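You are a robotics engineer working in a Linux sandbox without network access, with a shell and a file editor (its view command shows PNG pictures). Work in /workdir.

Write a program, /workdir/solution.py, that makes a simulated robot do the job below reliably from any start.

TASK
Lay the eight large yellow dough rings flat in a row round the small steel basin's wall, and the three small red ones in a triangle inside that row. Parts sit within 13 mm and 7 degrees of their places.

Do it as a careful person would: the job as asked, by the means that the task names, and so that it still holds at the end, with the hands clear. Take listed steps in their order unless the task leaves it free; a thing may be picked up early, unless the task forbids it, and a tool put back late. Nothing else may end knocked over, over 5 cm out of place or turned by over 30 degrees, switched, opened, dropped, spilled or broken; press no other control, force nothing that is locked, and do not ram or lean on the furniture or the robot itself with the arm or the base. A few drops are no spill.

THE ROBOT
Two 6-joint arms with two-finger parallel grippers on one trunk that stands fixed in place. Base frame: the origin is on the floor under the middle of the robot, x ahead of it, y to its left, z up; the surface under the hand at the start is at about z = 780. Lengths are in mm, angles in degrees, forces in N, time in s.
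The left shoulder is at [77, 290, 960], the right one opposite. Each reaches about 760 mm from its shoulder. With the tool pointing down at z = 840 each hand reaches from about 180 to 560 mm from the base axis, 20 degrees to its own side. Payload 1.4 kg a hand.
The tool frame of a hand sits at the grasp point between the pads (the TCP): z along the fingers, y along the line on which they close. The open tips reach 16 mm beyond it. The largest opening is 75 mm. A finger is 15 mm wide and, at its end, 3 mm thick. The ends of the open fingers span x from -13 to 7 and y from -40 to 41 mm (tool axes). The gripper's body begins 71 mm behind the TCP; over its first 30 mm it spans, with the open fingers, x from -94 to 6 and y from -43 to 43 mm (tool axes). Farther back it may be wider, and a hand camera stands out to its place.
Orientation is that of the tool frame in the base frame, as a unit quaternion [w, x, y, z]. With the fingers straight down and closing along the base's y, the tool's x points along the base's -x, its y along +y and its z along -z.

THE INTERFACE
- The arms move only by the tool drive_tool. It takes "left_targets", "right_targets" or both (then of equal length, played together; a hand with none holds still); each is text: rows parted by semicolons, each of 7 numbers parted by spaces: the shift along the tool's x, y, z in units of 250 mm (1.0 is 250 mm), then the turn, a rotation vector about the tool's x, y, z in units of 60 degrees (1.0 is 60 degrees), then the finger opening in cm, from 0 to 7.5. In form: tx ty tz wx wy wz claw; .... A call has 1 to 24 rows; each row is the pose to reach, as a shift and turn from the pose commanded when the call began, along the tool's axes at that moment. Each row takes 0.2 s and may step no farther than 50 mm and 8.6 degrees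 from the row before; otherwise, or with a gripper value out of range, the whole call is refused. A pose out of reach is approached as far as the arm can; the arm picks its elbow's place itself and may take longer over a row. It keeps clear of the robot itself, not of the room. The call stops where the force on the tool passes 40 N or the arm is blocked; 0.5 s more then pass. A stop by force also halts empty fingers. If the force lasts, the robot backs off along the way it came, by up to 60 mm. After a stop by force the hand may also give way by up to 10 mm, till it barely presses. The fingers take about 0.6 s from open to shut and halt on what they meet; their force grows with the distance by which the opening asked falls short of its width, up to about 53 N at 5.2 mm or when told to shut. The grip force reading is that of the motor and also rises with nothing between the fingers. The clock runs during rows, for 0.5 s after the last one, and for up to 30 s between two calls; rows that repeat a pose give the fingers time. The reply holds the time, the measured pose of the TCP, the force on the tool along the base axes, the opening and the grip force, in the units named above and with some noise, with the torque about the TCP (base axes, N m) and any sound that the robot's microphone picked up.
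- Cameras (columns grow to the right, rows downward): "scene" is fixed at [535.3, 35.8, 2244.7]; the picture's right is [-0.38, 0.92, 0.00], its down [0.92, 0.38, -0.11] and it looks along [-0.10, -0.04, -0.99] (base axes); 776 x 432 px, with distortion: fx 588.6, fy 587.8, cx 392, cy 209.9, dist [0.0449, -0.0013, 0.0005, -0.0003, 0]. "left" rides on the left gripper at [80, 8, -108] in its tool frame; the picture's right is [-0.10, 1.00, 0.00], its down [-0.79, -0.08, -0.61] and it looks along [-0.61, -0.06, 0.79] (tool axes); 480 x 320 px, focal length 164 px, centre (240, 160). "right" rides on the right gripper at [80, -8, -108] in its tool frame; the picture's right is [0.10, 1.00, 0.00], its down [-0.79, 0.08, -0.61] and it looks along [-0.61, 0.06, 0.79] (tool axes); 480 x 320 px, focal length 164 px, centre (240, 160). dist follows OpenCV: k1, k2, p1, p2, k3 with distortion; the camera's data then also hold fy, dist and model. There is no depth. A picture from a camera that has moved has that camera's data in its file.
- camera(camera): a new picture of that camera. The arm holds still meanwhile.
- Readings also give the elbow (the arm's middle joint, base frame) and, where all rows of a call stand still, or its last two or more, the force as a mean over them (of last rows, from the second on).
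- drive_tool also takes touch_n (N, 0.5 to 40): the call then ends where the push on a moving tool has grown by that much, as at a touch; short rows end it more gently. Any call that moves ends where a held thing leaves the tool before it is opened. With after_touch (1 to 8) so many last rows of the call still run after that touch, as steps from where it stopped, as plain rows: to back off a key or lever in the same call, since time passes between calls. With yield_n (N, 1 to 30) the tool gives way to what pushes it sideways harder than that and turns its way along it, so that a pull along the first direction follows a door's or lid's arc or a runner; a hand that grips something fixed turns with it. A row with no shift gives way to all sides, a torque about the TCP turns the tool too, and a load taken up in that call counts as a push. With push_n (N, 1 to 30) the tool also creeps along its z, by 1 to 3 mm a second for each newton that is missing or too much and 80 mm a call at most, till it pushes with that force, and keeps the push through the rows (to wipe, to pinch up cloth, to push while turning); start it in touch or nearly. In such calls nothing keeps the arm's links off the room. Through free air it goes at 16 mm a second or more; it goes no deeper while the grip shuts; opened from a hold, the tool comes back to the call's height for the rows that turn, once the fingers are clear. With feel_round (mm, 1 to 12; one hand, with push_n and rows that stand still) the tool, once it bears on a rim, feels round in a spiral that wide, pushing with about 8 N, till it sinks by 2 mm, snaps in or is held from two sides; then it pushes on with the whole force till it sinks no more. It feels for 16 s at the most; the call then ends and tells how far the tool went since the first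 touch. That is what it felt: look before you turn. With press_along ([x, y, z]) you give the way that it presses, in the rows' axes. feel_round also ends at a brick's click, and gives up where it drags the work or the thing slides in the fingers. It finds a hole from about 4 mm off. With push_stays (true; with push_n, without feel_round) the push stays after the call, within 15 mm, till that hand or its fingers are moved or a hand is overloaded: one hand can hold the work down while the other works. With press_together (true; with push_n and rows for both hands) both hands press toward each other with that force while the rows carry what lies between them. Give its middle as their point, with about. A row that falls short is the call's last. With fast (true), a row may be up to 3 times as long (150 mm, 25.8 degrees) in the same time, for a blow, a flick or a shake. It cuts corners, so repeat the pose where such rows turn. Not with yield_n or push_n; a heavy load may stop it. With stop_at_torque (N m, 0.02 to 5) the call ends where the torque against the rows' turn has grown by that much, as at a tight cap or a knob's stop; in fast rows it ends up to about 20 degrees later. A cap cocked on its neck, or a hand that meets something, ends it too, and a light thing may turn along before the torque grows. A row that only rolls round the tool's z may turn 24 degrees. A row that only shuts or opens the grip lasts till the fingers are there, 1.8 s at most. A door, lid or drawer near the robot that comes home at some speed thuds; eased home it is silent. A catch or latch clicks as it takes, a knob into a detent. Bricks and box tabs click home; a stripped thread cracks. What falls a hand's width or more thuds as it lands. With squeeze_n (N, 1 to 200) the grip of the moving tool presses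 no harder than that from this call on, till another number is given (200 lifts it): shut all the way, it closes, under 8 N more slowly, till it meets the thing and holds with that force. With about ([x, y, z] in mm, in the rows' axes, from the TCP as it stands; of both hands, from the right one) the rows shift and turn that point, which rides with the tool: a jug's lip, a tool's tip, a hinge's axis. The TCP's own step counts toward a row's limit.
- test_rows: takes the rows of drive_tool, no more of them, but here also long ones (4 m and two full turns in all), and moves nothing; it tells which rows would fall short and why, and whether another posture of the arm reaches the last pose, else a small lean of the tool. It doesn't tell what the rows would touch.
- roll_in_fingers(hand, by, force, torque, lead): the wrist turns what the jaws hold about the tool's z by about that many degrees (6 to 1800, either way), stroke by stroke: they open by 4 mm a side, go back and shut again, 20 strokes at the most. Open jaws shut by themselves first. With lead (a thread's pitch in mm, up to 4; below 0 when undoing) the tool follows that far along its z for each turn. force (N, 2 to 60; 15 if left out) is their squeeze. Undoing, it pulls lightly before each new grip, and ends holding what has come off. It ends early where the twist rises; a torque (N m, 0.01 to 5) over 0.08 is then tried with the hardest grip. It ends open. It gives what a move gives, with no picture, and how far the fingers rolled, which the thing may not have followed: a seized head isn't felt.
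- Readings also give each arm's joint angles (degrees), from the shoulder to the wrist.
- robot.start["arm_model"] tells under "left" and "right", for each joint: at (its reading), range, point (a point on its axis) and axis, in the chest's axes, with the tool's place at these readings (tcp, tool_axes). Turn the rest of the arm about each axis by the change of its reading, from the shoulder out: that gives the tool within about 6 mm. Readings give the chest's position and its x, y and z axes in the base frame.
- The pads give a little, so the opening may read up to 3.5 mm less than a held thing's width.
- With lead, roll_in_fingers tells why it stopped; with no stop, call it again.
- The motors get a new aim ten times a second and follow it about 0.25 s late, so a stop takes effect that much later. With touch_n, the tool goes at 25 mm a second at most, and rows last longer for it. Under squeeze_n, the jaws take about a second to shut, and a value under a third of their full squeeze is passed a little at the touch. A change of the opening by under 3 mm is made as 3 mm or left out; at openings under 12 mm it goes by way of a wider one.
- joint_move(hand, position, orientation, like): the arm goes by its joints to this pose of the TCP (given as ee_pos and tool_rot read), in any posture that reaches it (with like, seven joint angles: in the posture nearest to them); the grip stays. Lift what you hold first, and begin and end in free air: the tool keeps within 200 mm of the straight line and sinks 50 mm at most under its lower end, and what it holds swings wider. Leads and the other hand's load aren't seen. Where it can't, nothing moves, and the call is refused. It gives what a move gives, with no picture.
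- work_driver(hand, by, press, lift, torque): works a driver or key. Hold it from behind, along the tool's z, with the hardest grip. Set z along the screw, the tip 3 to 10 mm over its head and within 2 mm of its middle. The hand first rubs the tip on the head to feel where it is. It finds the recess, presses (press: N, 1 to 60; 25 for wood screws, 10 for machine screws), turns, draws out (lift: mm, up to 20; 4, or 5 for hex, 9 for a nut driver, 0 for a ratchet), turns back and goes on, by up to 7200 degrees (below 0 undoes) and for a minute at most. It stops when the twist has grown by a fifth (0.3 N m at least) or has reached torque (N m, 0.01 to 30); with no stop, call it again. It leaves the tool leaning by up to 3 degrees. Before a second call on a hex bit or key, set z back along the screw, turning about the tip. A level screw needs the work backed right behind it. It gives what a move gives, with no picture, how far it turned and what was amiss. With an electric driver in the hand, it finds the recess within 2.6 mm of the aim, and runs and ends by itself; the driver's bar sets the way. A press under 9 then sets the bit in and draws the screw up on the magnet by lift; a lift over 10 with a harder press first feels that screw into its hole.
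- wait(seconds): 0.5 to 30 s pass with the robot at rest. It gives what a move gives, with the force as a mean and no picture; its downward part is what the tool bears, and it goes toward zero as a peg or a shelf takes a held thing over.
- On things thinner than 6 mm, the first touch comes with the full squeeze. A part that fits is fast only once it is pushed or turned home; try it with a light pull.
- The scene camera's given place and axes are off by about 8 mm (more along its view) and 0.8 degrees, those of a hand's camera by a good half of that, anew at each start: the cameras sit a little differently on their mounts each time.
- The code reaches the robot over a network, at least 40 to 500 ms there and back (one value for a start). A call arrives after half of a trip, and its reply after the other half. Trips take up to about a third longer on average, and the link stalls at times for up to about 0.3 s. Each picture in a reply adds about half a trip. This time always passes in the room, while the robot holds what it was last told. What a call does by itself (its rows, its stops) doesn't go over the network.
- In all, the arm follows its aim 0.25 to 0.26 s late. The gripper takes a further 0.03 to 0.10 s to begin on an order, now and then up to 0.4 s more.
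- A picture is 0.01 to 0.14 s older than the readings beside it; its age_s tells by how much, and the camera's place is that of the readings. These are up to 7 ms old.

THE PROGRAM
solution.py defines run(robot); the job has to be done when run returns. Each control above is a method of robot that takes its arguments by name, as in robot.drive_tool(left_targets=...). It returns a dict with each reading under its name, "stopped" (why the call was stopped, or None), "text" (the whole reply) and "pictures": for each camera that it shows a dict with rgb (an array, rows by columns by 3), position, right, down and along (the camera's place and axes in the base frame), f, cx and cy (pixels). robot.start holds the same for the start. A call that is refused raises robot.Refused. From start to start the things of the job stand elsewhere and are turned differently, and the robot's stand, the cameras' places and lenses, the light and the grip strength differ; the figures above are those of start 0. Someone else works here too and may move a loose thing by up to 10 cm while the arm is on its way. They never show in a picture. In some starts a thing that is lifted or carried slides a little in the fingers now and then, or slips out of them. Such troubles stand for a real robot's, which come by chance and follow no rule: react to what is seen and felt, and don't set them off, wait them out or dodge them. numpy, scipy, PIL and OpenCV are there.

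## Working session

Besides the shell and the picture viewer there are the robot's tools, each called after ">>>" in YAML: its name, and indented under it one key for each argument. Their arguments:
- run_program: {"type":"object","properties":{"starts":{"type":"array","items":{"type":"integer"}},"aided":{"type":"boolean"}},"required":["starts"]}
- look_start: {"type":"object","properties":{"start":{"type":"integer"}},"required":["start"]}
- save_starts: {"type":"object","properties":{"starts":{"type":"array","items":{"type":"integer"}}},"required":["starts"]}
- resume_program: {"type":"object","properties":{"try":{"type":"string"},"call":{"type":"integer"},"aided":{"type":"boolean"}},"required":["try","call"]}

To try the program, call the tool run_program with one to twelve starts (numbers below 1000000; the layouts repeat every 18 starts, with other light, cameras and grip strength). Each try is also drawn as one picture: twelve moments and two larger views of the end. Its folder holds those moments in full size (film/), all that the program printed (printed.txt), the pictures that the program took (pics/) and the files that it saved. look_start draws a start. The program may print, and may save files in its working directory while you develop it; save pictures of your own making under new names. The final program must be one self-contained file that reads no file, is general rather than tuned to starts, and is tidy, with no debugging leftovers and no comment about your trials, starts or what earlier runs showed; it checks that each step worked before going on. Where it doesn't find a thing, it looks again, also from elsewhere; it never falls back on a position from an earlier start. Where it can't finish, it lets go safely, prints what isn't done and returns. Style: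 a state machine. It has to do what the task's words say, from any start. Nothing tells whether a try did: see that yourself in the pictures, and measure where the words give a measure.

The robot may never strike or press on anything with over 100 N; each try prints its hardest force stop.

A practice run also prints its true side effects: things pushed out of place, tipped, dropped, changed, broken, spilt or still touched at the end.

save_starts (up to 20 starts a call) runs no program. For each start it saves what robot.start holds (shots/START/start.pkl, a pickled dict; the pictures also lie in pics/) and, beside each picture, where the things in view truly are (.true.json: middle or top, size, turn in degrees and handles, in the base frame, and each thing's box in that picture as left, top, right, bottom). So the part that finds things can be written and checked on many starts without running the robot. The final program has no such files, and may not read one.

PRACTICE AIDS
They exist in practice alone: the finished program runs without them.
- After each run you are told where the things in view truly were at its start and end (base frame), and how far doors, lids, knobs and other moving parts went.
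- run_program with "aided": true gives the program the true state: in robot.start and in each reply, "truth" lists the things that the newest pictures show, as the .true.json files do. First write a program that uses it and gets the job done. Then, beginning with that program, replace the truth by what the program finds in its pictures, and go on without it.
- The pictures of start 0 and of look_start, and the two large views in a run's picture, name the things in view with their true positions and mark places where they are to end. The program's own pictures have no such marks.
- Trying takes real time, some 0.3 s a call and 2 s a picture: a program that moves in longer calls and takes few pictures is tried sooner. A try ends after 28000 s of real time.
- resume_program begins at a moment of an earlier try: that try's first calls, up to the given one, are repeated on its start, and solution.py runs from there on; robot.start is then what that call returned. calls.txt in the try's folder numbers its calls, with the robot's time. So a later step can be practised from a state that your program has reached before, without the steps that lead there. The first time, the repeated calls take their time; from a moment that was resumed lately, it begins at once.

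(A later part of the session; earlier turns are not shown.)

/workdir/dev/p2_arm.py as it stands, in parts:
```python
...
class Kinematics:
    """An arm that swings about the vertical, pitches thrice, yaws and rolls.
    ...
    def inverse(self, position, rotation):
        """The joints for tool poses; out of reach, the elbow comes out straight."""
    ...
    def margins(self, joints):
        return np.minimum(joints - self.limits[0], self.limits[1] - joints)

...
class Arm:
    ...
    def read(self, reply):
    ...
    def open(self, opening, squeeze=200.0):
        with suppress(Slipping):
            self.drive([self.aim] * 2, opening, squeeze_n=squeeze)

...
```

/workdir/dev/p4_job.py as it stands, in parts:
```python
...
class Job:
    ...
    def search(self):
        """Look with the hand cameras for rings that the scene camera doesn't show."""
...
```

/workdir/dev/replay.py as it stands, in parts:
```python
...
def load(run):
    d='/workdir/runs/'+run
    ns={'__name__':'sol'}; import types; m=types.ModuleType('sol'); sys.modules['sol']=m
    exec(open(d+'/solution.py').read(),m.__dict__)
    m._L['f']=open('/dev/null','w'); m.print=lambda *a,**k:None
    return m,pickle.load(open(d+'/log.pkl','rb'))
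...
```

```bash
cd /workdir/runs && for s in 5 11 14 0 9; do echo "#### $s"; grep -E "transfer|stroke|  down|laid|hover|low .* q " 033_start$s/dbg.txt | awk '/transfer/{printf "\n%s %s tilt %s: ", $2,$3,$0~/tilt 0 /?"0":"T"} /hover/{match($0,/d \[[^]]*\]/); printf "H%s ", substr($0,RSTART+2,RLENGTH-2)} /low/{match($0,/\] d \[[^]]*\]/); printf "L%s ", substr($0,RSTART+4,RLENGTH-4)} /down/{printf "DOWN %s %s %s %s %s %s ", $2,$3,$4,$5,$6,$7} /stroke/{printf "s%s/%s ", $2,$4} /laid/{printf "LAID %s %s %s %s", $2,$3,$4,$5}' ; echo; done | cut -c1-200
```

```text
#### 5

right yellow tilt 0: L H[-7.  -4.2  5.4] 
right yellow tilt T: L H[ 0.2 -0.5  1.7] 
right yellow tilt 0: L H[4.8 4.7 6.2] L[-1.8 -1.2  1.2] L[-0.   0.5  0.4] DOWN [ 0.1 -2. -9.7] bend 24 
right yellow tilt 0: L H[1.5 3.  3.2] L[-1.  -0.5  0.6] L[-0.4 -0.3  0.6] DOWN [ 0.7 -0.3 -1. ] bend s47.8/2.0 LAID [-0.8 -1.6 -0.2] bendL 
left yellow tilt 0: L H[0.9 0.1 4.9] L[-1.1 -0.4  1.3] L[-0.3 -0.5  0.1] DOWN [-2.1 -0. -1.7] bend 58  s45.8/2.7 LAID [-1.4 -2.6 -1.7] bendL 
left yellow tilt 0: L H[ 2.9  1.6 -1.7] L[ 0.1  0.3 -0.1] L[ 0.   0.2 -0.3] DOWN [-1.2 0.7 -1.4] bend 72  s48.4/2.7 s46.7/2.3 LAID [ 0.3 -0.5 -1.1]L 
left yellow tilt 0: L H[ 1.9  2.2 -1. ] L[ 0.1 -0.5 -0.6] L[ 0.8  0.5 -0.3] DOWN [-1.3 -0.5 -1.7] bend 74  s48.5/2.1 s48.4/2.6 s48.4/2.2 LAID [ 0.8 0.1 -1.9]L 
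left yellow tilt 0: L H[ 2.4  2.1 -1.7] L[ 0.2 -0.1 -0.3] L[ 0.5  0.5 -0.8] DOWN [ 0.7 -0.7 -3.1] bend 60 s48.1/2.4 s48.1/2.3 s48.1/2.3 LAID [-1.9 -2. 3.2] bendL 
left yellow tilt 0: L H[ 1.3 -1.6 -1. ] L[ 0.3 -0.5 -1.1] L[ 1.2  0.3 -0.4] DOWN [-0.7 -0.5 -2.7] bend 74  s47.1/3.9 LAID [-2.8 3.6 3.3] bendL 
left yellow tilt 0: L H[ 0.9 -0.6 -0.3] L[-0.1 -0.1 -0.5] L[ 0.4 -0.4 -0.7] DOWN [-0.3 0.4 -1.7] bend 68  s48.4/2.6 s48.4/2.0 s48.4/2.3 LAID [0.9 1.5 2.7] bendL L L 
left yellow tilt 0: L H[-0.2  1.7 -1.3] 
left yellow tilt T: L H[  1.   -0.6 -19.1] 
left yellow tilt 0: L H[ 0.9 -0.1 -0.7] L[ 0.1 -0.5 -0.6] L[-0.1 -0.1 -0.8] DOWN [ 0.6 -0.3 -2.1] bend 65 s48.0/3.3 s46.5/2.0 LAID [-0.5 0.3 3. ]L 
right red tilt 0: H[-6.6 -0.8 -3.3] L[ 0.1 -0.2 -0. ] L[-0.8 -0.9 -1.7] DOWN [ 0.5 -0.1 -2.4] bend 70 s33.5/8.0 LAID [0.3 0.1 0.6] bend
right red tilt 0: H[-0.3  0.8 -1.7] L[0.5 0.2 0. ] L[ 0.4  0.3 -0.7] DOWN [ 0.1 0.3 -0.8] bend 75 s33.4/3.2 LAID [-1.5 0.5 1.5] bend
right red tilt T: H[-5.1  5.6  2.5] 
right red tilt 0: H[ 1.1 -3.  -0.1] L[-0.3 -0.5  0.3] L[ 0.2 -0.3 -0. ] DOWN [-0. -2. 7.2] bend 58  s34.5/1.4 
right red tilt 0: H[ 2.  -4.  -2.3] L[ 1.3 -0.6 -0.8] L[ 0.9 -0.8 -1.1] DOWN [-0.3 0.1 -6.8] bend 54  
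right red tilt 0: H[ 1.8 -3.  -1.7] L[ 1.6 -1.7 -2. ] L[ 0.7 -0.6 -1. ] DOWN [ 0.7 -0.3 -3.4] bend 54 s32.6/5.5 L L L L L L L L L L L L L L L L 
#### 11

right yellow tilt T: L H[-11.5  -3.6   4.1] L[ 0.9 -0.1  2.7] L[ 0.3 -0.4  0.6] DOWN [-1.1 1.9 -4.8] bend 47  s47.8/3.7 LAID [-3.3 1.8 10.4] bendL 
left yellow tilt T: L H[-3.9  5.2  0.8] 
left yellow tilt 0: L H[ 2.2 -2.4 -0.3] L[-0.4 -0.  -0.3] L[ 0.4 -0.3 -0.5] DOWN [-2.1 -1.1 -2.4] bend 76  s47.9/1.4 LAID [2.6 6.9 9.8] bendL 
left yellow tilt 0: L H[-0.5  0.7 -2.1] L[ 0.9 -0.3 -1.2] L[ 1.4 -0.8 -1.3] DOWN [-1.4 0.1 -3.4] bend 63  s48.2/1.9 s44.2/4.7 LAID [-4. 1.2 0.9] bendL 
left yellow tilt 0: L H[ 1.2  0.5 -3.1] L[ 1.4 -1.3 -1.5] L[ 1.3 -0.6 -0.8] DOWN [-0.5 0.2 -4.2] bend 70  s47.2/1.6 LAID [1.5 2.9 7.1] bendL 
left yellow tilt 0: L H[ 0.7  2.9 -2.2] L[ 0.4 -0.2  0.4] L[-0.2  0.7 -0.2] DOWN [-0.3 -0.9 -4.4] bend 67  s47.2/2.4 LAID [-3.5 1. 8. ]L 
left yellow tilt 0: L H[ 0.7  2.4 -1.4] L[0.6 0.3 0.2] L[0.  0.  0.1] DOWN [-1.3 -0.8 -3.8] bend 65  s47.8/2.5 LAID [-2.6 1.8 2.3] bendL 
left yellow tilt 0: L H[-0.8  0.6 -0.6] L[ 0.7 -0.1 -0.4] L[ 0.1 -0.2 -0.3] DOWN [-0.6 0.3 -2.2] bend 46  s47.2/2.6 LAID [ 0.3 -0.7 3.6]L L L 
left yellow tilt 0: L H[ 0.8  0.9 -0.3] L[-0.9 -0.4 -0.3] 
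left yellow tilt 0: L H[-2.5  1.6  0.8] L[ 2.4 -1.3 -0.8] 
left yellow tilt 0: L H[ 0.8  0.6 -0.6] L[ 0.3 -0.6 -0.1] L[-0.2  0.1 -0.3] DOWN [-0.6 0.5 -3.6] bend 41  s46.0/2.6 LAID [0.8 0.4 3.3] bendL L L 
left yellow tilt 0: L H[ 1.   1.8 -0.3] L[-0.4 -2.2 -0.3] 
left yellow tilt 0: L H[-1.5  1.1 -0.1] 
left yellow tilt 0: L H[ 0.5  0.3 -0.5] L[ 0.  -0.6 -0.5] 
right yellow tilt 0: L H[ 0.8 -3.1 -1.2] L[ 0.1  0.5 -0.9] L[ 0.8 -0.2 -1.3] DOWN [ 2.8 0.5 -15.5] bend 44 
left yellow tilt 0: L H[-1.7  1.5 -1.3] L[-0.2  0.7  0.2] L[ 0.2 -0.2 -0.7] DOWN [-1.9 -1.2 -1.7] bend 46  s47.5/1.8 LAID [-4. -3.1 12.1] bendL 
right yellow tilt 0: L H[ 3.5  4.4 -2. ] L[1.8 3.2 0.3] 
right red tilt 0: H[ 0.7  0.8 -3.1] L[ 2.1  1.5 -3.8] L[ 1.6  1.  -2.3] DOWN [-1.2 -1.5 -4.9] bend 63  s34.7/0.4 LAID [-1. 1.2 0. ]
right red tilt 0: H[-1.  -0.7 -3.5] L[1.6 0.6 0.4] L[-0.1 -0.5 -2.3] DOWN [ 1.9 0.7 -3.5] bend 56 s35.4/0.1 
right red tilt T: H[ 0.1  0.5 -4.7] L[ 4.4  0.3 -5.2] L[ 2.7  0.5 -3.9] DOWN [ 1.9 -0.6 -15.7] bend 27 
right red tilt 0: H[-0.6  0.  -2.4] 
right red tilt T: H[-1.2  1.7 -1.8] L[-0.7 -0.6 -0.2] L[ 0.1 -0.2  0.9] DOWN [-0.3 -0.2 -4.6] bend 59  s34.1/8.9 LAID [ 1.2 -0.5 -2.6]
right red tilt T: H[ 1.   1.6 -4.6] 
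right red tilt T: H[ 2.   1.3 -5.9] 
right red tilt T: H[ 2.3  0.7 -6.4] L[ 5.3  0.1 -5.4] L[-0.2 -0.  -0.5] DOWN [ 1.6 4.3 -10.9] bend 30 
right red tilt T: H[ 2.2  2.  -5.8] 
right red tilt T: H[ 3.   0.4 -6.2] L[ 3.7  0.4 -4.1] L[ 0.2 -0.3 -1.5] DOWN [-0.2 1.5 -4.3] bend 29  s32.2/3.0 LAID [0.2 1. 1.3] bendL L L L L L L L L L L L L L L L 
#### 14

right yellow tilt 0: L H[-1.1  2.   3. ] L[0.8 0.1 2. ] L[-0.   0.1  0.9] DOWN [ 1.6 -0.7 -4.3] bend 25 s48.0/2.4 s46.4/2.7 LAID [-2.7 -2. 9.2] bendL L 
left yellow tilt 0: L H[ 1.7  1.7 -0.6] L[-0.2 -0.1  0. ] L[-0.4  0.   0.1] DOWN [-2.2 0.4 -2.4] bend 59  s48.8/3.1 s47.2/2.7 LAID [0.6 1.8 4.3] bendL 
left yellow tilt 0: L H[ 1.1  2.7 -2.2] L[-0.1  0.4 -0.1] L[-0.1  0.   0.2] DOWN [-2. -0. -3.1] bend 39  s48.0/2.7 s48.0/1.7 s48.0/1.1 LAID [-1.2 -3.1 10.9] bendL 
right yellow tilt 0: L H[6.1 2.7 4.4] L[-1.7 -0.6  1. ] L[ 0.3 -0.7  0.4] DOWN [-2.1 2.3 -1.7] bend 27  s48.4/1.6 s47.2/2.5 LAID [-1.2 -0.6 -1.3] bendL 
left yellow tilt 0: L H[ 0.6  2.5 -1.4] L[-0.4  0.2  0. ] L[-0.4 -0.1  0.7] DOWN [-1.6 -1.3 -2.9] bend 51  s49.5/1.8 s46.0/2.8 LAID [1.7 1.3 7.7] bendL 
left yellow tilt 0: L H[ 1.6 -0.2 -1.2] L[-0.2  0.6 -0.5] L[ 1.  -0.3 -1.2] DOWN [-1.6 0.8 -1.4] bend 72  s48.0/1.9 s46.4/4.2 
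left yellow tilt 0: L H[-2.6  2.9 -5.6] 
left yellow tilt T: L H[-1.  -4.  -1.9] L[-0.1  0.3 -0.8] L[-0.3  0.2 -0.7] DOWN [-0.4 1.8 -2.1] bend 57  s47.6/1.8 LAID [0.1 2.6 2.2] bendL L L 
left yellow tilt 0: L H[ 2.4  0.2 -2.8] L[ 0.2 -0.4 -1.3] 
left yellow tilt 0: L H[ 2.2  0.1 -2.6] L[ 0.2 -0.4 -0.9] 
left yellow tilt 0: L H[ 2.7 -0.3 -3.4] L[-0.3  0.  -0.7] L[-0.1  0.5  0.4] DOWN [-3.3 -1.9 -4.1] bend 68  s46.0/2.3 LAID [1. 1.1 2.9] bendL 
left yellow tilt T: L H[-13.7  23.8  -8.1] 
left yellow tilt 0: L H[-1.9  1.2 -5.4] L[-0.3  0.2 -1. ] L[ 0.1 -0.3 -1.1] DOWN [ 1.9 1.3 -3.6] bend 45 s48.0/2.3 s48.0/1.9 s48.0/2.2 LAID [-1.7 2.7 7.9] bendL L L 
right red tilt 0: H[ 2.3  1.2 -2.4] L[ 0.9 -0.3 -0.4] L[-0.4  0.1  0.6] DOWN [ 0.7 -0.2 5.7] bend 70 s34.3/0.9 LAID [-4.2 3.6 7. ]
right red tilt 0: H[ 1.2 -1.  -0.5] L[ 1.1  0.3 -1.3] L[ 1.7 -0.6 -1.6] DOWN [ 1.6 0.3 -3. ] bend s33.9/1.3 LAID [0.1 0.2 1.4] bend
right red tilt T: H[2.6 1.6 0.8] L[-1.3  0.2  1.8] L[-0.4  0.1  0.1] DOWN [0.5 0.3 0.1] bend 31  s34.3/7.9 LAID [-1.9 -0.3 2.3] bend
right red tilt T: H[ 0.5 -1.5 -4.1] L[ 1.  -1.5 -1.4] L[ 0.6 -0.3 -0.3] DOWN [ 2.4 -1.1 -5. ] bend s34.7/0.1 LAID [1.4 0. 2.1] bendL L L L L L L L L L L L L L L L 
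right red tilt 0: H[ 1.7 -4.8 -8.9] L[ 0.7 -0.9 -1.5] L[ 1.3 -1.  -1.8] DOWN [ 1.3 -0.8 -9.1] bend 57 
right red tilt 0: H[ 2.  -4.7 -8.9] L[ 1.3 -1.3 -3. ] L[ 1.3 -1.3 -2.2] DOWN [ 0.7 -2.2 -10.1] bend 58 
right red tilt 0: H[ 1.9 -4.4 -8.2] L[ 1.  -1.  -2.6] L[ 1.4 -1.7 -3.1] DOWN [ 1. 0.5 -10. ] bend 
right red tilt 0: H[ 1.3 -4.3 -7.3] L[ 1.2 -0.9 -2.9] L[ 0.9 -1.4 -2.2] DOWN [ 1.3 0. -9.2] bend 56 
right red tilt 0: H[ 2.2 -4.5 -9.1] L[ 0.5 -1.  -1.9] L[ 0.8 -1.3 -1.7] DOWN [ 2. -1.4 -9.5] bend 56 
right red tilt 0: H[ 2.  -4.7 -9. ] L[ 0.6 -0.8 -2.3] L[ 1.4 -1.5 -2. ] DOWN [ 0.8 -2.5 -9.4] bend 56 
right red tilt 0: H[ 2.1 -4.5 -9.2] L[ 1.2 -1.2 -2.5] L[ 0.6 -1.3 -2.2] DOWN [ 1.1 -0.4 -10.2] bend 57 
#### 0

right yellow tilt 0: L H[-2.6 -5.1 12.1] L[-3.  -0.6  3.7] L[-0.9 -0.3  1. ] DOWN [-0.4 -0.3 -6. ] bend 54 s47.9/3.7 LAID [-1.1 -0.7 -1.6] bendL 
right yellow tilt 0: L H[ 5.1  4.4 -0.3] L[-0.3  0.3  0.1] L[ 0.2  0.2 -0.6] DOWN [ 2.6 -0.6 -7.1] bend 21 s47.5/2.4 LAID [-0.4 1.6 0.8] bendL 
right yellow tilt T: L H[-2.3  2.2  1.1] L[1.  0.2 1.2] L[-3.1 -0.4  0.5] DOWN [ 6.9 0.6 -10. ] bend 
right yellow tilt T: L H[-2.2  1.6 -3.2] L[1.3 0.7 1.4] L[-0.6 -0.2 -0.1] DOWN [ 0.1 3.4 -6.5] bend 24 s46.8/2.6 LAID [-0.2 0.9 15.2] bendL 
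left yellow tilt 0: L H[-1.5 -1.3 -3. ] L[ 0.1  0.3 -1.2] L[-0.1 -0.6 -0.8] DOWN [ 0.2 1.9 -2.2] bend 54 s47.5/12.9 LAID [1.7 0.2 1.1] bend
right yellow tilt 0: L H[-2.3 -1.1  0.3] L[0.7 0.2 1. ] L[ 0.6 -0.5  0. ] DOWN [-3.4 2.2 -9.2] bend 31  
right yellow tilt 0: L H[-2.4 -1.1  0.8] L[ 1.2 -0.1  0.1] L[ 0.4 -0.1  0.5] DOWN [ 0. -0.6 -2.4] bend 32 s48.2/2.5 s46.8/2.6 LAID [-0.3 -1.1 11.9] bendL 
left yellow tilt 0: L H[-1.4  1.1 -0.2] L[ 0.7 -0.2 -0.8] L[ 0.7 -0.5 -0.8] DOWN [-1.4 -0.9 -0.5] bend 75  s49.0/1.1 s45.4/2.6 LAID [-2.7 -3.4 12.9] bendL 
left yellow tilt 0: L H[-3.9  4.5 -1.2] L[-0.3 -0.8  0.1] L[-0.2  0.2 -0.1] DOWN [-0.6 -0.3 -1.8] bend 66  s48.2/3.1 s48.2/2.3 s48.2/2.5 LAID [ 1.3 -3.5 1.7]
right yellow tilt 0: L H[-1.3 -1.8  1.3] L[1.  1.  0.2] L[-0.1 -0.1 -0.2] DOWN [ 0.3 -0.5 -2.6] bend 31 s48.2/2.6 s48.2/2.1 s48.2/2.2 LAID [-1.6 2.3 1.7] bendL 
left yellow tilt 0: L H[ 1.   0.  -1.3] L[ 0.6 -0.4 -0.5] L[ 0.1 -0.2 -1.1] DOWN [-1.9 1.9 -1. ] bend 63 s48.2/3.3 s47.9/2.5 LAID [-1.8 -1.5 1.5] bendL 
left yellow tilt T: L H[ 1.2 -2.5 -0.4] L[0.6 1.9 0.5] L[-1.  0.  1.] DOWN [-1.5 1.2 -1.1] bend 39  s48.6/2.4 s48.2/1.9 s48.2/2.3 
left yellow tilt 0: L H[-1.9  3.7 -0.7] L[-0.5 -0.7  0.4] L[ 0.   0.5 -0.5] DOWN [-0.6 -1.9 -1.1] bend 61  s47.9/1.7 LAID [ 1.8 -1.2 0.9]
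right yellow tilt 0: L H[ 3.4 -1.2  0.8] L[-0.2 -0.1  0.4] L[ 0.7  0.9 -0.7] DOWN [ 1.2 -1.8 -4.7] bend 31 s48.2/2.9 s48.2/2.4 s48.2/2.5 LAID [-1.4 0.8 4.1] bendL 
right red tilt 0: H[ 1.9  1.1 -4.3] L[ 1.4 -1.5 -1.4] L[ 2.4 -1.2 -2.7] DOWN [-0.2 0.6 -5.4] bend 62  s32.8/6.7 
right red tilt 0: H[0.9 4.9 2. ] L[-0.3  0.1  0.8] L[-0.2 -0.8 -0. ] DOWN [ 1.5 0.9 -0.3] bend 48 s33.5/10.6 
right red tilt 0: H[-5.2  1.7 -3.8] L[-0.6 -1.3 -1.1] L[ 0.3 -0.1 -0.4] DOWN [-0.6 -1.6 -3.6] bend 56  s32.4/3.1 
right red tilt 0: H[-6.1 -0.6 -6. ] L[-1.  -2.7 -2.4] L[-0.8 -2.1 -1.9] DOWN [ 1.1 -0.5 -6.3] bend 59 s32.8/3.9 
right red tilt 0: H[ 3.4 -0.8 -2.7] L[0.5 1.1 0.3] L[0.  0.3 0.2] DOWN [-1.5 -0.4 -3.1] bend 50  s33.1/1.6 LAID [-1.1 1.2 1.6] bend
right red tilt 0: H[ 3.6  2.7 -4.2] L[ 2.8  1.9 -4.4] L[ 2.8  1.1 -4.1] DOWN [-0.7 0.1 -7.3] bend 69  
right red tilt 0: H[ 4.2  3.6 -5.7] L[ 2.5  1.5 -4.3] L[ 3.6  1.5 -4.2] DOWN [-0.3 0.1 -8.5] bend 69  
right red tilt 0: H[ 3.   1.4 -3.6] L[ 0.8 -0.9 -0.8] L[ 1.4 -0.9 -2.2] DOWN [-1.2 0.7 -4.6] bend 64  s32.4/3.8 LAID [-1.8 -1.4 14.8] bend
right red tilt 0: H[-4.1 -1.1 -4.2] L[ 0.1 -0.8 -0.9] L[-0.7 -0.6 -1.2] DOWN [ 1. -0.7 -4.8] bend 66 s34.6/0.0 L L L L L L L L L L L L L L L L 
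#### 9

right yellow tilt 0: L H[0.8 4.4 5.3] L[-1.1 -0.   2. ] L[-0.9  0.   1.3] DOWN [ -5.2 -0.8 -12.4] bend 37 
right yellow tilt 0: L H[0.9 1.2 1.8] L[0.2 0.7 1.5] L[-0.1 -0.   0.7] DOWN [-2.8 -0.4 -3.7] bend 39  s47.8/2.2 LAID [ 4. -0. 9.2]L 
right yellow tilt 0: L H[3.4 2.7 1.3] L[ 0.6 -0.2  0.2] L[ 0.2  0.1 -0.7] DOWN [-0.9 1.9 -2.9] bend 20  s47.8/1.9 LAID [ 0.6 0.1 -3.3]L 
right yellow tilt 0: L H[3.4 4.3 2.4] L[-0.1 -1.4  0.7] L[ 0.3  0.1 -0.5] DOWN [-1.4 -0.4 -6.9] bend 15  
right yellow tilt 0: L H[2.3 2.7 1.6] L[-0.5 -0.8  0.9] L[-0.3 -0.7  0.1] DOWN [ -7.6 2.1 -12. ] bend 
right yellow tilt 0: L H[1.4 1.9 0.8] L[ 0.1 -0.3  0.6] L[ 0.7 -0.2 -0.3] DOWN [-1.8 1. -7.1] bend 21  
left yellow tilt 0: L H[-3.7  0.6  3. ] L[0.1 0.7 0.9] L[0.4 0.5 0.1] DOWN [-1.7 -0.3 0.1] bend 59  s48.5/2.3 s48.5/2.7 s48.5/1.8 LAID [-0.6 -0.9 4.4] bend
right yellow tilt 0: L H[ 1.2 -2.2 -0.3] L[-0.6  0.6  0.3] L[ 0.3  0.4 -0.1] DOWN [ -5.8 -1.2 -13.1] bend 39 
right yellow tilt 0: L H[ 0.4 -0.7 -1.1] L[ 0.9 -0.4  0.5] L[0.2 0.1 0. ] DOWN [ -5. 0.5 -14.2] bend 38 
right yellow tilt 0: L H[ 0.7 -1.8 -0. ] L[0.  0.7 0.1] L[ 0.8  0.2 -0.4] DOWN [-2. -0.1 -2.6] bend 38  s48.0/2.7 s48.0/2.0 s48.0/2.1 LAID [-2.7 4.2 5.7] bendL 
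left yellow tilt 0: L H[-1.1  0.3 -1.5] L[ 0.   0.9 -0.1] L[ 0.2 -1.2 -0.3] DOWN [-0.9 -0.4 -1.8] bend 50  s47.5/2.1 LAID [-0.7 -1.9 2.4] bend
right yellow tilt 0: L H[75.1 19.7  0. ] 
right yellow tilt 0: L H[ 3.9  3.  -2.7] L[ 1.5  0.8 -0.5] L[ 0.4  0.4 -0. ] DOWN [ -5.5 4.9 -12.6] bend 17 
left yellow tilt 0: L H[-0.1  1.2  0.9] L[-1.1 -1.3  0.1] L[-0.2  0.3 -1. ] DOWN [ 0.3 -0.9 -12. ] bend 
left yellow tilt 0: L H[1.1 0.1 1.6] L[-1.5 -1.7  1.7] L[-0.   0.5 -0.2] DOWN [ 2.1 0.9 -12.2] bend 29 
right yellow tilt 0: L H[ 3.7  3.1 -2.8] L[ 1.6  0.5 -0.5] L[ 0.8  0.4 -0.6] DOWN [-5.8 1.8 -9.8] bend 16  
left yellow tilt 0: L H[ 2.7 -0.5  2.5] L[-2.7 -0.8  0.6] L[ 0.2  0.1 -0.7] DOWN [-0.1 -0.4 0.3] bend 25  s47.8/1.8 LAID [-0.9 2.9 8.4] bend
right yellow tilt 0: L H[-4.6 -1.9  0.4] L[ 0.3 -0.1  0.4] L[ 0.4 -0.1 -0.7] DOWN [ -1.8 -0.8 -10.8] bend 27 
right yellow tilt 0: L H[-4.3 -1.6 -0.4] L[ 0.4 -0.2  0.6] L[ 0.7 -0.   0.1] DOWN [ 1.6 0.1 -13.3] bend 28 
right yellow tilt 0: L H[ 1.7  1.7 -0.8] L[ 0.2 -0.5 -0.3] L[0.6 0.3 0. ] DOWN [-0.5 4.3 -7.4] bend 18  
right yellow tilt 0: L H[ 4.   3.2 -3.3] L[ 1.9  0.6 -0.4] L[ 0.8  1.  -0.4] DOWN [ -4.9 3.8 -11.7] bend 18 
right yellow tilt 0: L H[ 1.5  1.5 -1.2] L[ 0.4 -0.3 -0.3] L[ 0.5  0.2 -0.3] DOWN [-0.1 0.7 -9.7] bend 19  
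right yellow tilt 0: L H[1.5 2.2 0.8] L[ 0.5 -0.4  0.1] L[ 0.5  0.4 -0.4] DOWN [-1.9 3.8 -6. ] bend 19 
right yellow tilt 0: L H[ 3.9  3.  -3.3] L[ 1.7  0.8 -0.6] L[ 0.7  0.7 -0.3] DOWN [-2.5 0.9 -3.7] bend 21  s47.8/2.8 LAID [ 0.9 -0.9 -3.1]L 
right yellow tilt 0: L H[ 0.9 -2.1 -0. ] L[-0.1  1.1 -0. ] L[ 0.8 -0.  -0.4] DOWN [ -5.1 -1.2 -13.2] bend 35 
right yellow tilt 0: L H[1.8 2.5 0.5] L[ 0.1 -0.3 -0. ] L[ 1.5  1.  -0.6] DOWN [-1.8 -0. -8.3] bend 19  
left yellow tilt 0: L H[-0.8  0.   2.4] L[-0.9 -1.2  0.6] L[-0.   0.9 -0.5] DOWN [ 2.9 1.9 -1.4] bend 39 s47.5/2.5 LAID [ 1.1 -0.2 2.1]
right yellow tilt 0: L H[ 3.3  0.1 -2.9] L[ 1.6  1.5 -0.6] L[ 0.9  0.5 -0.5] DOWN [ -5.5 -2. -11.6] bend 30 
right yellow tilt 0: L H[ 2.4  0.2 -2.1] L[ 1.9  1.1 -1.1] L[ 1.1  0.7 -0.7] DOWN [ -7.1 0.6 -11.3] bend 29 
right yellow tilt 0: L H[ 3.2 -0.1 -2.7] L[ 1.4  1.4 -0.7] L[ 1.1  0.3 -0.2] DOWN [ -6.8 -1.2 -13.8] bend 30 
left yellow tilt 0: L H[ 0.6  0.  -2.2] L[ 0.9 -0.  -0.8] L[ 1.1  1.2 -0.9] DOWN [-0.2 -0.9 -2.8] bend 48  s48.2/2.8 s48.0/2.1 s48.0/2.6 LAID [-0. -0.7 -0.8] bendL 
right yellow tilt 0: L H[ 0.4  0.2 -2.6] L[ 1.8  0.1 -0.4] L[ 0.7  0.4 -0.9] DOWN [-2.6 1.1 -2.6] bend 55  s49.2/2.2 s45.6/3.2 LAID [-1.6 2.2 10.6] bendL 
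right yellow tilt 0: L H[-4.5 -1.8  0.1] L[ 0.  -0.2 -0.8] L[ 0.2  0.1 -0.7] DOWN [ 0.3 1.1 -2. ] bend 
```

```bash
cd /workdir/dev && python - <<'E'
import pickle
st,log=pickle.load(open('../runs/033_start5/log.pkl','rb'))
T=log[-1][2].get('truth') or [r for n,k,r in log if r.get('truth')][-1]['truth']
T=T.get('things',T) if isinstance(T,dict) else T
for x in T:
    if 'red dough' in x['name']: print(x)
for n,k,r in log:
    if n=='camera': print(r.keys()); print(r['text'][:600]); break
E
sed -n 1,12p ../runs/033_start5/calls.txt | cut -c1-200
```

```text
{'name': 'small red dough ring', 'centre': [443.0, -88.0, 789.0], 'size': [38.0, 38.0, 10.0], 'yaw': 166.0, 'tilt': 0, 'foot_top_z': [784.0, 794.0]}
{'name': 'small red dough ring', 'centre': [483.0, -65.0, 789.0], 'size': [38.0, 38.0, 10.0], 'yaw': -153.0, 'tilt': 0, 'foot_top_z': [784.0, 794.0]}
{'name': 'small red dough ring', 'centre': [443.0, -43.0, 789.0], 'size': [38.0, 38.0, 10.0], 'yaw': -146.0, 'tilt': 0, 'foot_top_z': [784.0, 794.0]}
dict_keys(['stopped', 'text', 'taken', 'truth', 'pictures'])
taken
1 2.9 s drive_tool
2 5.2 s joint_move
3 8.4 s drive_tool
4 9.9 s joint_move
5 10.3 s camera
6 17.5 s drive_tool
7 21.9 s drive_tool
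8 22.3 s camera
9 24.1 s drive_tool
10 24.4 s camera
11 26.4 s drive_tool
12 30.7 s drive_tool
```

```bash
cd /workdir/dev && cat > an_touch.py <<'E'
import pickle,sys,re,numpy as np
from scipy.spatial.transform import Rotation as Ro
np.set_printoptions(precision=1,suppress=True,linewidth=220,sign=' ')
exec(open('p0_head.py').read()); exec(open('p2_arm.py').read())
for run in sys.argv[1:]:
    st,log=pickle.load(open(f'../runs/{run}/log.pkl','rb'))
    K={s:Kinematics(st,s) for s in('left','right')}
    prev=None
    print('##',run)
    for i,(n,k,r) in enumerate(log):
        if n=='drive_tool' and 'touch_n' in k:
            s='left' if 'left_targets' in k else 'right'
            rows=np.array([[float(v) for v in x.split()] for x in k[s+'_targets'].split(';')])
            m=re.search(r'row (\d+)',r['stopped'] or '')
            p0,p1=np.array(prev[s+'_ee_pos']),np.array(r[s+'_ee_pos'])
            R=Ro.from_quat(np.roll(prev[s+'_tool_rot'],-1)).as_matrix()
            j=np.array(r[s+'_joint angles'])
            row=int(m.group(1)) if m else 0
            bend=K[s].margins(K[s].inverse(p1,R))[2]
            print(i+1,s,'bend %.0f'%bend,'rows',len(rows),'stop',row,'cmd at stop',R@rows[row-1,:3]*250,'moved',p1-p0,'F0',np.array(prev[s+'_wrist_force']),'F1',np.array(r[s+'_wrist_force']),'open',rows[0,6],'dt %.1f'%(r['clock']-prev['clock']))
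        if 'clock' in r: prev=r
E
OMP_NUM_THREADS=1 python an_touch.py 033_start9 033_start11 | cut -c1-200
```

```text
## 033_start9
72 right bend 38 rows 17 stop 4 cmd at stop [ 0.7  0.6 -1.6] moved [ 0.  -0.1 -0.7] F0 [ 0.  -0.7  1.9] F1 [-2.4 -2.5 -0.3] open 6.94 dt 2.2
86 right bend 39 rows 13 stop 11 cmd at stop [ -0.1   0.1 -18.7] moved [ 1.5  0.8 -9.2] F0 [-0.1 -1.1  2.6] F1 [ 0.9 -0.4  1.3] open 6.94 dt 3.8
96 right bend 32 rows 13 stop 3 cmd at stop [-0.9  1.2 -2.4] moved [-0.5 -1.1 -4.5] F0 [ 1.  -0.2  1.1] F1 [-2.4 -1.1 -0.9] open 4.65 dt 2.1
111 right bend 20 rows 17 stop 9 cmd at stop [  1.7  -3.1 -10.8] moved [-0.6 -0.2 -7.9] F0 [-0.2  0.6  0.9] F1 [-0.4  0.2  0.7] open 6.94 dt 3.5
122 right bend 25 rows 13 stop 0 cmd at stop [ -1.8   2.9 -16.8] moved [ -1.7   2.2 -16. ] F0 [ 1.  -0.1  1.4] F1 [ 0.1 -0.8  2.8] open 4.65 dt 4.3
137 right bend 15 rows 16 stop 5 cmd at stop [-1.1 -1.  -7.8] moved [-0.2  0.2 -2.1] F0 [-3.  -2.   1.3] F1 [ 0.5  1.3  0. ] open 6.94 dt 2.5
152 right bend 19 rows 16 stop 3 cmd at stop [ 0.3  0.4 -2.4] moved [-0.6  0.5  0.6] F0 [-0.2  0.7  1.8] F1 [ 1.   0.4 -0.8] open 6.94 dt 2.2
167 right bend 21 rows 14 stop 4 cmd at stop [-1.  -0.9 -5.8] moved [-0.5  0.7 -1.6] F0 [-2.3 -2.2  1.1] F1 [-0.8  0.1  0.1] open 6.94 dt 2.4
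181 left bend 58 rows 14 stop 13 cmd at stop [  1.   -0.  -18.8] moved [  0.7  -0.3 -13.9] F0 [ 0.8  0.1  1.5] F1 [ 0.4  0.3  1.2] open 6.94 dt 4.1
194 left bend 39 rows 14 stop 10 cmd at stop [ -0.8   1.2 -13.4] moved [ 0.8  0.8 -8.3] F0 [ 0.4  0.3  1.2] F1 [ 0.  -0.5  0.1] open 4.65 dt 3.6
209 right bend 39 rows 17 stop 4 cmd at stop [ 1.2  0.9 -1.6] moved [ 0.4 -1.  -0.3] F0 [ 0.6 -0.2  1.2] F1 [ 0.1 -0.5  0. ] open 6.94 dt 2.4
223 right bend 38 rows 16 stop 4 cmd at stop [ 0.7  0.8 -0.8] moved [-0.9  0.5 -0.6] F0 [-1.   0.   1.8] F1 [-0.4 -0.2 -0.2] open 6.94 dt 2.3
237 right bend 38 rows 16 stop 14 cmd at stop [  0.8  -0.8 -19.1] moved [  1.1   1.3 -11.7] F0 [ 0.1 -1.3  2. ] F1 [ 0.2  0.   1.6] open 6.94 dt 4.4
249 right bend 28 rows 17 stop 5 cmd at stop [ 2.2 -7.6 -4.3] moved [ 1.1 -0.5  0.7] F0 [-3.  -0.2  1.1] F1 [-0.2 -0.1 -0.1] open 4.65 dt 2.9
264 left bend 49 rows 21 stop 18 cmd at stop [  1.3 -12.4 -17.1] moved [  1.1  -4.6 -12.6] F0 [ 0.3  0.   1.7] F1 [ 0.9 -0.4  2.2] open 6.94 dt 5.1
275 left bend 34 rows 14 stop 12 cmd at stop [ -0.4  -0.1 -17. ] moved [  1.1  -0.3 -10.2] F0 [ 1.3 -0.8  0.8] F1 [ 0.5 -0.6  1. ] open 4.65 dt 4.2
297 right bend 18 rows 24 stop 4 cmd at stop [ 0.2  0.1 -3.6] moved [ 0.4 -1.  -0.4] F0 [-0.6 -0.6  1.6] F1 [ 0.6 -0.4  1. ] open 6.94 dt 2.4
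311 left bend 32 rows 17 stop 4 cmd at stop [ 1.6  0.1 -2.6] moved [ 0.2 -1.  -1.9] F0 [ 1.1 -0.4  1.5] F1 [-0.5  0.2  0.1] open 6.94 dt 2.4
326 left bend 30 rows 20 stop 7 cmd at stop [  1.   11.5   0.2] moved [ 0.1  2.5 -2.2] F0 [ 0.7  0.1  1.4] F1 [-0.9  1.2 -0.2] open 6.94 dt 2.9
341 right bend 18 rows 19 stop 3 cmd at stop [ 0.8  2.4 -0.2] moved [-1.3  0.  -3.3] F0 [ 0.4  0.3  1.6] F1 [-0.2  0.2 -0.4] open 6.94 dt 2.3
355 left bend 25 rows 18 stop 17 cmd at stop [ -4.4 -12.7 -19.5] moved [ -1.2  -5.7 -13.7] F0 [ 1.  -0.6  0.8] F1 [ 2.2 -0.1  0.8] open 6.94 dt 5.1
367 left bend 34 rows 19 stop 3 cmd at stop [ 0.7 -1.3 -3.6] moved [-1.4  0.4 -3.9] F0 [-0.2 -0.2  0.7] F1 [ 0.8  0.1 -0.8] open 4.65 dt 2.5
382 right bend 27 rows 20 stop 3 cmd at stop [ 0.4  1.2 -5.1] moved [ 0.1 -0.6 -1. ] F0 [ 0.9  0.5  2. ] F1 [-0.2  0.2  1.2] open 6.94 dt 2.1
398 right bend 29 rows 15 stop 3 cmd at stop [ 0.6  0.6 -2. ] moved [-0.8  0.1 -0.7] F0 [ 0.   1.1  1.6] F1 [ 0.4  0.   0.5] open 6.94 dt 2.2
413 right bend 19 rows 21 stop 5 cmd at stop [ 0.   0.2 -7.7] moved [ 0.2 -0.3 -2.6] F0 [ 0.7  0.2  1.2] F1 [-0.1  0.4 -0.5] open 6.94 dt 2.5
427 right bend 20 rows 23 stop 2 cmd at stop [ 0.9  0.7  2.9] moved [ 0.2 -1.5 -2.9] F0 [ 0.6  0.4  1.5] F1 [ 0.4  0.5  0.6] open 6.94 dt 2.1
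441 right bend 18 rows 15 stop 4 cmd at stop [-1.7 -1.3 -5.9] moved [ 0.8  1.  -1.2] F0 [-2.8 -1.9  0. ] F1 [ 1.1  0.5  0.1] open 6.94 dt 2.4
456 right bend 22 rows 24 stop 2 cmd at stop [-1.4  2.4  1.3] moved [-0.7 -1.7 -9.3] F0 [ 0.3 -0.5  1.4] F1 [ 3.9  4.1 -0.8] open 6.94 dt 2.0
470 right bend 20 rows 16 stop 13 cmd at stop [  4.   -4.4 -17.3] moved [ 1.4  1.1 -8.2] F0 [ 0.5  0.4  1.9] F1 [-0.8  1.   0.1] open 6.94 dt 4.0
480 right bend 53 rows 17 stop 0 cmd at stop [ -0.8   6.6 -15.8] moved [  1.7  -0.1 -14.8] F0 [ 0.1  0.9  0.9] F1 [ 0.3 -0.5  1.8] open 4.65 dt 5.2
495 right bend 35 rows 19 stop 4 cmd at stop [ 1.   0.9 -1.7] moved [-0.4 -0.4 -0.7] F0 [-0.2 -1.4  1.1] F1 [-2.3 -2.9 -0.8] open 6.94 dt 2.4
509 right bend 17 rows 14 stop 3 cmd at stop [-3.4  2.3 -3.9] moved [-0.1  1.1  0.9] F0 [-0.5  0.2  0.7] F1 [ 0.   0.6 -0.4] open 6.94 dt 2.3
523 left bend 39 rows 22 stop 13 cmd at stop [ 1.3 10.7 -8.7] moved [ -0.2   0.8 -11.9] F0 [ 0.2  0.1  0.9] F1 [-0.1  0.2  0.4] open 6.94 dt 4.2
533 left bend 25 rows 14 stop 13 cmd at stop [ -1.5   0.5 -16.6] moved [  1.4  -0.9 -10.3] F0 [-0.5  0.5  1.2] F1 [ 0.8 -0.7 -0.2] open 4.65 dt 4.4
548 right bend 31 rows 16 stop 3 cmd at stop [ 0.2  0.2 -2.4] moved [-0.5 -1.2 -2.7] F0 [ 1.4  0.3  1.5] F1 [ 0.8  0.7  1.2] open 6.94 dt 2.1
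562 right bend 30 rows 17 stop 3 cmd at stop [ 2.   1.5  3.4] moved [-0.7 -0.2 -2.7] F0 [ 0.9  0.3  1.9] F1 [ 0.1 -1.  -0.2] open 6.94 dt 2.2
576 right bend 30 rows 17 stop 3 cmd at stop [ 0.1  0.1  1. ] moved [ 0.3 -0.4  0.2] F0 [ 0.1  0.4  2.1] F1 [ 0.6 -0.6 -0.2] open 6.94 dt 2.1
590 left bend 47 rows 18 stop 16 cmd at stop [ -0.4  12.3 -19.6] moved [  1.2   5.7 -10.6] F0 [-1.   0.   1.3] F1 [-0.3  0.5  1. ] open 6.94 dt 4.7
602 left bend 21 rows 13 stop 0 cmd at stop [ -0.6   0.4 -16.5] moved [ -0.2  -0.3 -15. ] F0 [-0.1 -0.6  1.7] F1 [ 0.5 -0.6  2.3] open 4.65 dt 4.3
617 right bend 55 rows 17 stop 15 cmd at stop [  0.4  -0.  -19.3] moved [  0.7   0.3 -12.7] F0 [-0.8  1.   1.9] F1 [-0.1 -0.1  2.2] open 6.14 dt 4.7
628 right bend 19 rows 16 stop 2 cmd at stop [ 0.6  0.3 -0.4] moved [-0.9 -0.3 -4. ] F0 [-0.1  0.7  0.8] F1 [-1.   0.2 -0.5] open 4.65 dt 2.2
644 right bend 28 rows 14 stop 10 cmd at stop [ -0.2   0.1 -15.7] moved [-0.2  0.7 -9.5] F0 [-1.  -0.3  0.3] F1 [-0.4 -1.3  2.9] open 6.94 dt 3.6
## 033_start11
60 right bend 46 rows 14 stop 11 cmd at stop [  5.   -3.9 -10.1] moved [ 1.4  0.9 -6.3] F0 [ 0.6  0.7  1.1] F1 [ 0.9  0.7  0.6] open 6.94 dt 3.5
71 right bend 21 rows 22 stop 4 cmd at stop [-1.4 -1.4 -3.8] moved [ 0.2 -1.8 -1.9] F0 [-1.2 -0.2  1.1] F1 [ 0.9 -0.1  0.4] open 4.65 dt 2.0
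89 left bend 76 rows 22 stop 19 cmd at stop [ -5.1  16.5 -17.3] moved [ -1.1   4.2 -11.8] F0 [-0.2  0.9  2.2] F1 [-0.4  0.2  2.2] open 6.94 dt 4.9
101 left bend 20 rows 21 stop 3 cmd at stop [-4.1 -3.4 -0.3] moved [-0.8 -0.5 -2.7] F0 [-1.1  0.1  1.5] F1 [-1.   0.9 -0.5] open 4.65 dt 2.1
116 left bend 63 rows 16 stop 14 cmd at stop [  0.7  -0.2 -19.4] moved [  1.1  -0.5 -10.7] F0 [ 1.1  0.   2. ] F1 [ 0.   0.5  1.6] open 6.94 dt 4.0
127 left bend 27 rows 15 stop 10 cmd at stop [  0.5  -0.3 -12.3] moved [ -1.1   0.8 -11.1] F0 [-0.2 -0.6  1.9] F1 [-0.9  0.3  0.9] open 4.65 dt 3.3
142 left bend 70 rows 16 stop 13 cmd at stop [  0.8  -0.3 -17.4] moved [  1.6  -0.2 -10.4] F0 [ 0.9  0.4  1.1] F1 [-1.4  0.1  1.1] open 6.94 dt 3.8
152 left bend 28 rows 13 stop 3 cmd at stop [-2.8  2.4 -3. ] moved [-0.1  0.8 -2.8] F0 [-0.1  1.1  1.3] F1 [-1.2  0.4  0.3] open 4.65 dt 2.1
167 left bend 67 rows 14 stop 12 cmd at stop [ -0.1  -0.3 -18.9] moved [ 0.6 -0.4 -8.9] F0 [-0.1 -0.4  2.2] F1 [-0.8 -0.6  2.2] open 6.94 dt 3.5
177 left bend 39 rows 14 stop 3 cmd at stop [-2.4  1.6 -2.4] moved [-2.   0.4 -5.2] F0 [-0.7 -0.6  1.3] F1 [ 0.   0.4 -0.3] open 4.65 dt 2.0
192 left bend 65 rows 16 stop 13 cmd at stop [  1.2   5.8 -16.6] moved [ 1.5  1.  -9.8] F0 [-0.7  1.2  1.1] F1 [-1.1 -0.9  1.6] open 6.94 dt 3.8
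202 left bend 21 rows 12 stop 9 cmd at stop [  0.3   1.6 -15. ] moved [-1.2  1.  -9.1] F0 [ 1.1 -0.6  0.9] F1 [ 1.  -0.5 -0.1] open 4.65 dt 3.1
217 left bend 47 rows 23 stop 20 cmd at stop [ -4.  -12.  -17.5] moved [ -1.   -3.5 -12.5] F0 [-0.3 -0.7  1.5] F1 [-0.3 -0.4  0.3] open 6.94 dt 5.2
227 left bend 42 rows 16 stop 14 cmd at stop [ -3.1  -5.1 -16.9] moved [ 0.5 -1.2 -9.2] F0 [-0.1 -0.3  1.4] F1 [ 0.5 -0.1  0.8] open 4.65 dt 4.2
273 left bend 42 rows 22 stop 19 cmd at stop [ -7.8  -8.7 -17.4] moved [ -3.2  -2.3 -12.7] F0 [-0.9 -1.1  1.6] F1 [-0.8  0.7  0.5] open 6.14 dt 5.0
283 left bend 43 rows 15 stop 13 cmd at stop [  0.7  -0.2 -17. ] moved [  1.   -0.7 -12.4] F0 [ 0.2 -0.3  1.7] F1 [ 0.3  0.1  2.7] open 4.65 dt 4.2
340 right bend 44 rows 20 stop 7 cmd at stop [ 4.4 -9.7 -0.4] moved [ 1.1 -2.1  0. ] F0 [-0.5  0.2  0.7] F1 [-0.3  0.5  0.6] open 6.14 dt 2.6
354 left bend 45 rows 17 stop 16 cmd at stop [ -0.   -0.4 -19.2] moved [  1.8   0.4 -13. ] F0 [ 1.  -0.3  2.6] F1 [-0.6  0.2  0.6] open 6.94 dt 4.5
365 left bend 44 rows 20 stop 3 cmd at stop [ 2.1  5.   0. ] moved [ 1.1 -0.2 -0.5] F0 [-0.9  0.1  1.8] F1 [ 0.5 -0.4 -0.1] open 4.65 dt 2.1
393 right bend 64 rows 14 stop 11 cmd at stop [  0.7  -0.1 -17.8] moved [ 1.1  0.  -8.4] F0 [ 0.5 -0.4  2. ] F1 [-0.2  0.2  2. ] open 5.34 dt 3.5
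403 right bend 43 rows 21 stop 20 cmd at stop [ -7.5  12.6 -16.3] moved [ -4.    4.3 -15.2] F0 [ 1.  -0.1  1.4] F1 [-0.7 -0.2  1.6] open 3.45 dt 5.8
418 right bend 57 rows 20 stop 14 cmd at stop [  0.6 -10.4 -12.9] moved [ -1.8  -3.  -11.3] F0 [ 0.8  0.5  0.8] F1 [-0.6  0.   1.2] open 5.34 dt 4.0
436 right bend 28 rows 14 stop 3 cmd at stop [ 1.1  0.2 -2.5] moved [-0.5 -0.2  0.2] F0 [-0.1 -0.9  1.1] F1 [ 0.2 -0.4  0. ] open 5.34 dt 1.8
452 right bend 59 rows 12 stop 11 cmd at stop [  1.4   0.  -13.4] moved [ 0.2  0.2 -9.5] F0 [ 0.4 -0.2  1.5] F1 [-0.7  0.7  1.5] open 5.34 dt 3.5
463 right bend 44 rows 10 stop 0 cmd at stop [-0.7  0.9 -8.2] moved [ 1.4  0.8 -8.6] F0 [ 0.4  0.9  1.3] F1 [-0.7  0.   1.2] open 3.45 dt 4.0
500 right bend 31 rows 17 stop 3 cmd at stop [-1.8 -4.8  0.3] moved [-1.9  0.  -3.5] F0 [-1.  -0.2  1.1] F1 [-0.4 -1.4 -0.4] open 5.34 dt 1.9
525 right bend 30 rows 18 stop 18 cmd at stop [ -3.1 -12.7 -14.7] moved [ -1.1  -3.3 -10.8] F0 [-0.8 -0.5  0.7] F1 [-0.4 -0.4  0.9] open 5.34 dt 4.7
536 right bend 46 rows 15 stop 15 cmd at stop [ -0.    0.2 -16.9] moved [  0.5   0.4 -13.9] F0 [ 1.6 -0.5  1.6] F1 [ 0.1  0.1  2.3] open 3.45 dt 5.2
```

```bash
cd /workdir/dev && cat xb_head.py | head -30; cat > ../solution.py <<'E'
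def run(robot):
    out=open("out.txt","w")
    k=[0]
    def go(op,n,move=0.0,**o):
        k[0]+=1; s=1 if k[0]%2 else -1
        rows="; ".join(f"{s*move*(i+1)/n/250:.6f} 0 0 0 0 0 {op/10:.3f}" for i in range(n))
        return robot.drive_tool(right_targets=rows,**o)
    def f(r,t0): return "%.2f:%.1f/%.1f%s"%(r["clock"]-t0,r["right_gripper_width"],r["right_gripper_force"],"S" if r["stopped"] else "")
    for sq in (1,3,7):
        for a,b in ((53.4,34.5),(69.4,46.5),(41,34.5)):
            for n,move in ((1,2.0),(2,2.0),(3,2.0),(4,2.0),(5,2.0),(6,2.0),(8,2.0),(1,0),(2,0)):
                r=go(a,3,squeeze_n=200); t0=r["clock"]; w0=r["right_gripper_width"]
                r=go(b,n,move,squeeze_n=sq); s=[f(r,t0)]
                for i in range(2): s.append(f(robot.wait(seconds=0.5),t0))
                print(sq,a,b,"w0 %.1f"%w0,"n",n,move,*s,file=out,flush=True)
E
```

```text
import numpy as np
from scipy.spatial.transform import Rotation
np.set_printoptions(precision=1, suppress=True, linewidth=200)
class H:
    def __init__(s, robot, side="right"):
        s.robot, s.side, s.r = robot, side, robot.start
        s.R = Rotation.from_quat(np.roll(s.r[side + "_tool_rot"], -1)).as_matrix()
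    def show(s, tag):
        r, sd = s.r, s.side
        print(tag, np.array(r[sd + "_ee_pos"]), "F", np.array(r[sd + "_wrist_force"]), "w", r[sd + "_gripper_width"], r[sd + "_gripper_force"], (r["stopped"] or "")[:40], [l for l in r["text"].split("\n") if "sound" in l or "hear" in l])
    def move(s, d, w, n=1, hold=2, **kw):
        rows = []
        for k in list(range(1, n + 1)) + [n] * hold:
            t = np.array(d, float) * k / n @ s.R / 250
            rows.append("%.6f %.6f %.6f 0 0 0 %.3f" % (*t, w / 10))
        s.r = s.robot.drive_tool(**{s.side + "_targets": "; ".join(rows)}, **kw)
        s.show("move %s %.1f" % (d, w))
```

>>> run_program:
  starts: [0]
  aided: true

```text
start 0: the program ran to its end; ended at 456 s after 324 calls; force stops 0; side effects: none; picture: runs/034_start0/film.png
truly, at the start (base frame, mm): small steel basin middle [547.0, -106.0, 799.0], turned -87.0 degrees; large yellow dough ring middle [404.0, 393.0, 797.0], turned 47.0 degrees; large yellow dough ring middle [343.0, 293.0, 794.0], turned 155.0 degrees; large yellow dough ring middle [331.0, 205.0, 794.0], turned 128.0 degrees; large yellow dough ring middle [371.0, 97.0, 797.0], turned 178.0 degrees; large yellow dough ring middle [487.0, 358.0, 797.0], turned 84.0 degrees; large yellow dough ring middle [507.0, 264.0, 797.0], turned -55.0 degrees; large yellow dough ring middle [466.0, 185.0, 797.0], turned -21.0 degrees; large yellow dough ring middle [452.0, 103.0, 797.0], turned -82.0 degrees; small red dough ring middle [390.0, -306.0, 797.0], turned -104.0 degrees; small red dough ring middle [430.0, -397.0, 797.0], turned -13.0 degrees; small red dough ring middle [349.0, -483.0, 797.0], turned -48.0 degrees; wide pastry board middle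 [426.0, 235.0, 786.0], turned -98.0 degrees; narrow pastry board middle [397.0, -422.0, 786.0], turned -98.0 degrees
truly, at the end (base frame, mm): small steel basin middle [547.0, -106.0, 799.0], turned -87.0 degrees; large yellow dough ring middle [404.0, 393.0, 797.0], turned 47.0 degrees; large yellow dough ring middle [343.0, 293.0, 794.0], turned 155.0 degrees; large yellow dough ring middle [331.0, 205.0, 794.0], turned 128.0 degrees; large yellow dough ring middle [371.0, 97.0, 797.0], turned 178.0 degrees; large yellow dough ring middle [487.0, 358.0, 797.0], turned 84.0 degrees; large yellow dough ring middle [507.0, 264.0, 797.0], turned -55.0 degrees; large yellow dough ring middle [466.0, 185.0, 797.0], turned -21.0 degrees; large yellow dough ring middle [452.0, 103.0, 797.0], turned -82.0 degrees; small red dough ring middle [390.0, -306.0, 797.0], turned -104.0 degrees; small red dough ring middle [430.0, -397.0, 797.0], turned -13.0 degrees; small red dough ring middle [349.0, -483.0, 797.0], turned -48.0 degrees; wide pastry board middle [426.0, 235.0, 786.0], turned -98.0 degrees; narrow pastry board middle [397.0, -422.0, 786.0], turned -98.0 degrees; dough scrap middle [776.0, 33.0, 794.0]
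```

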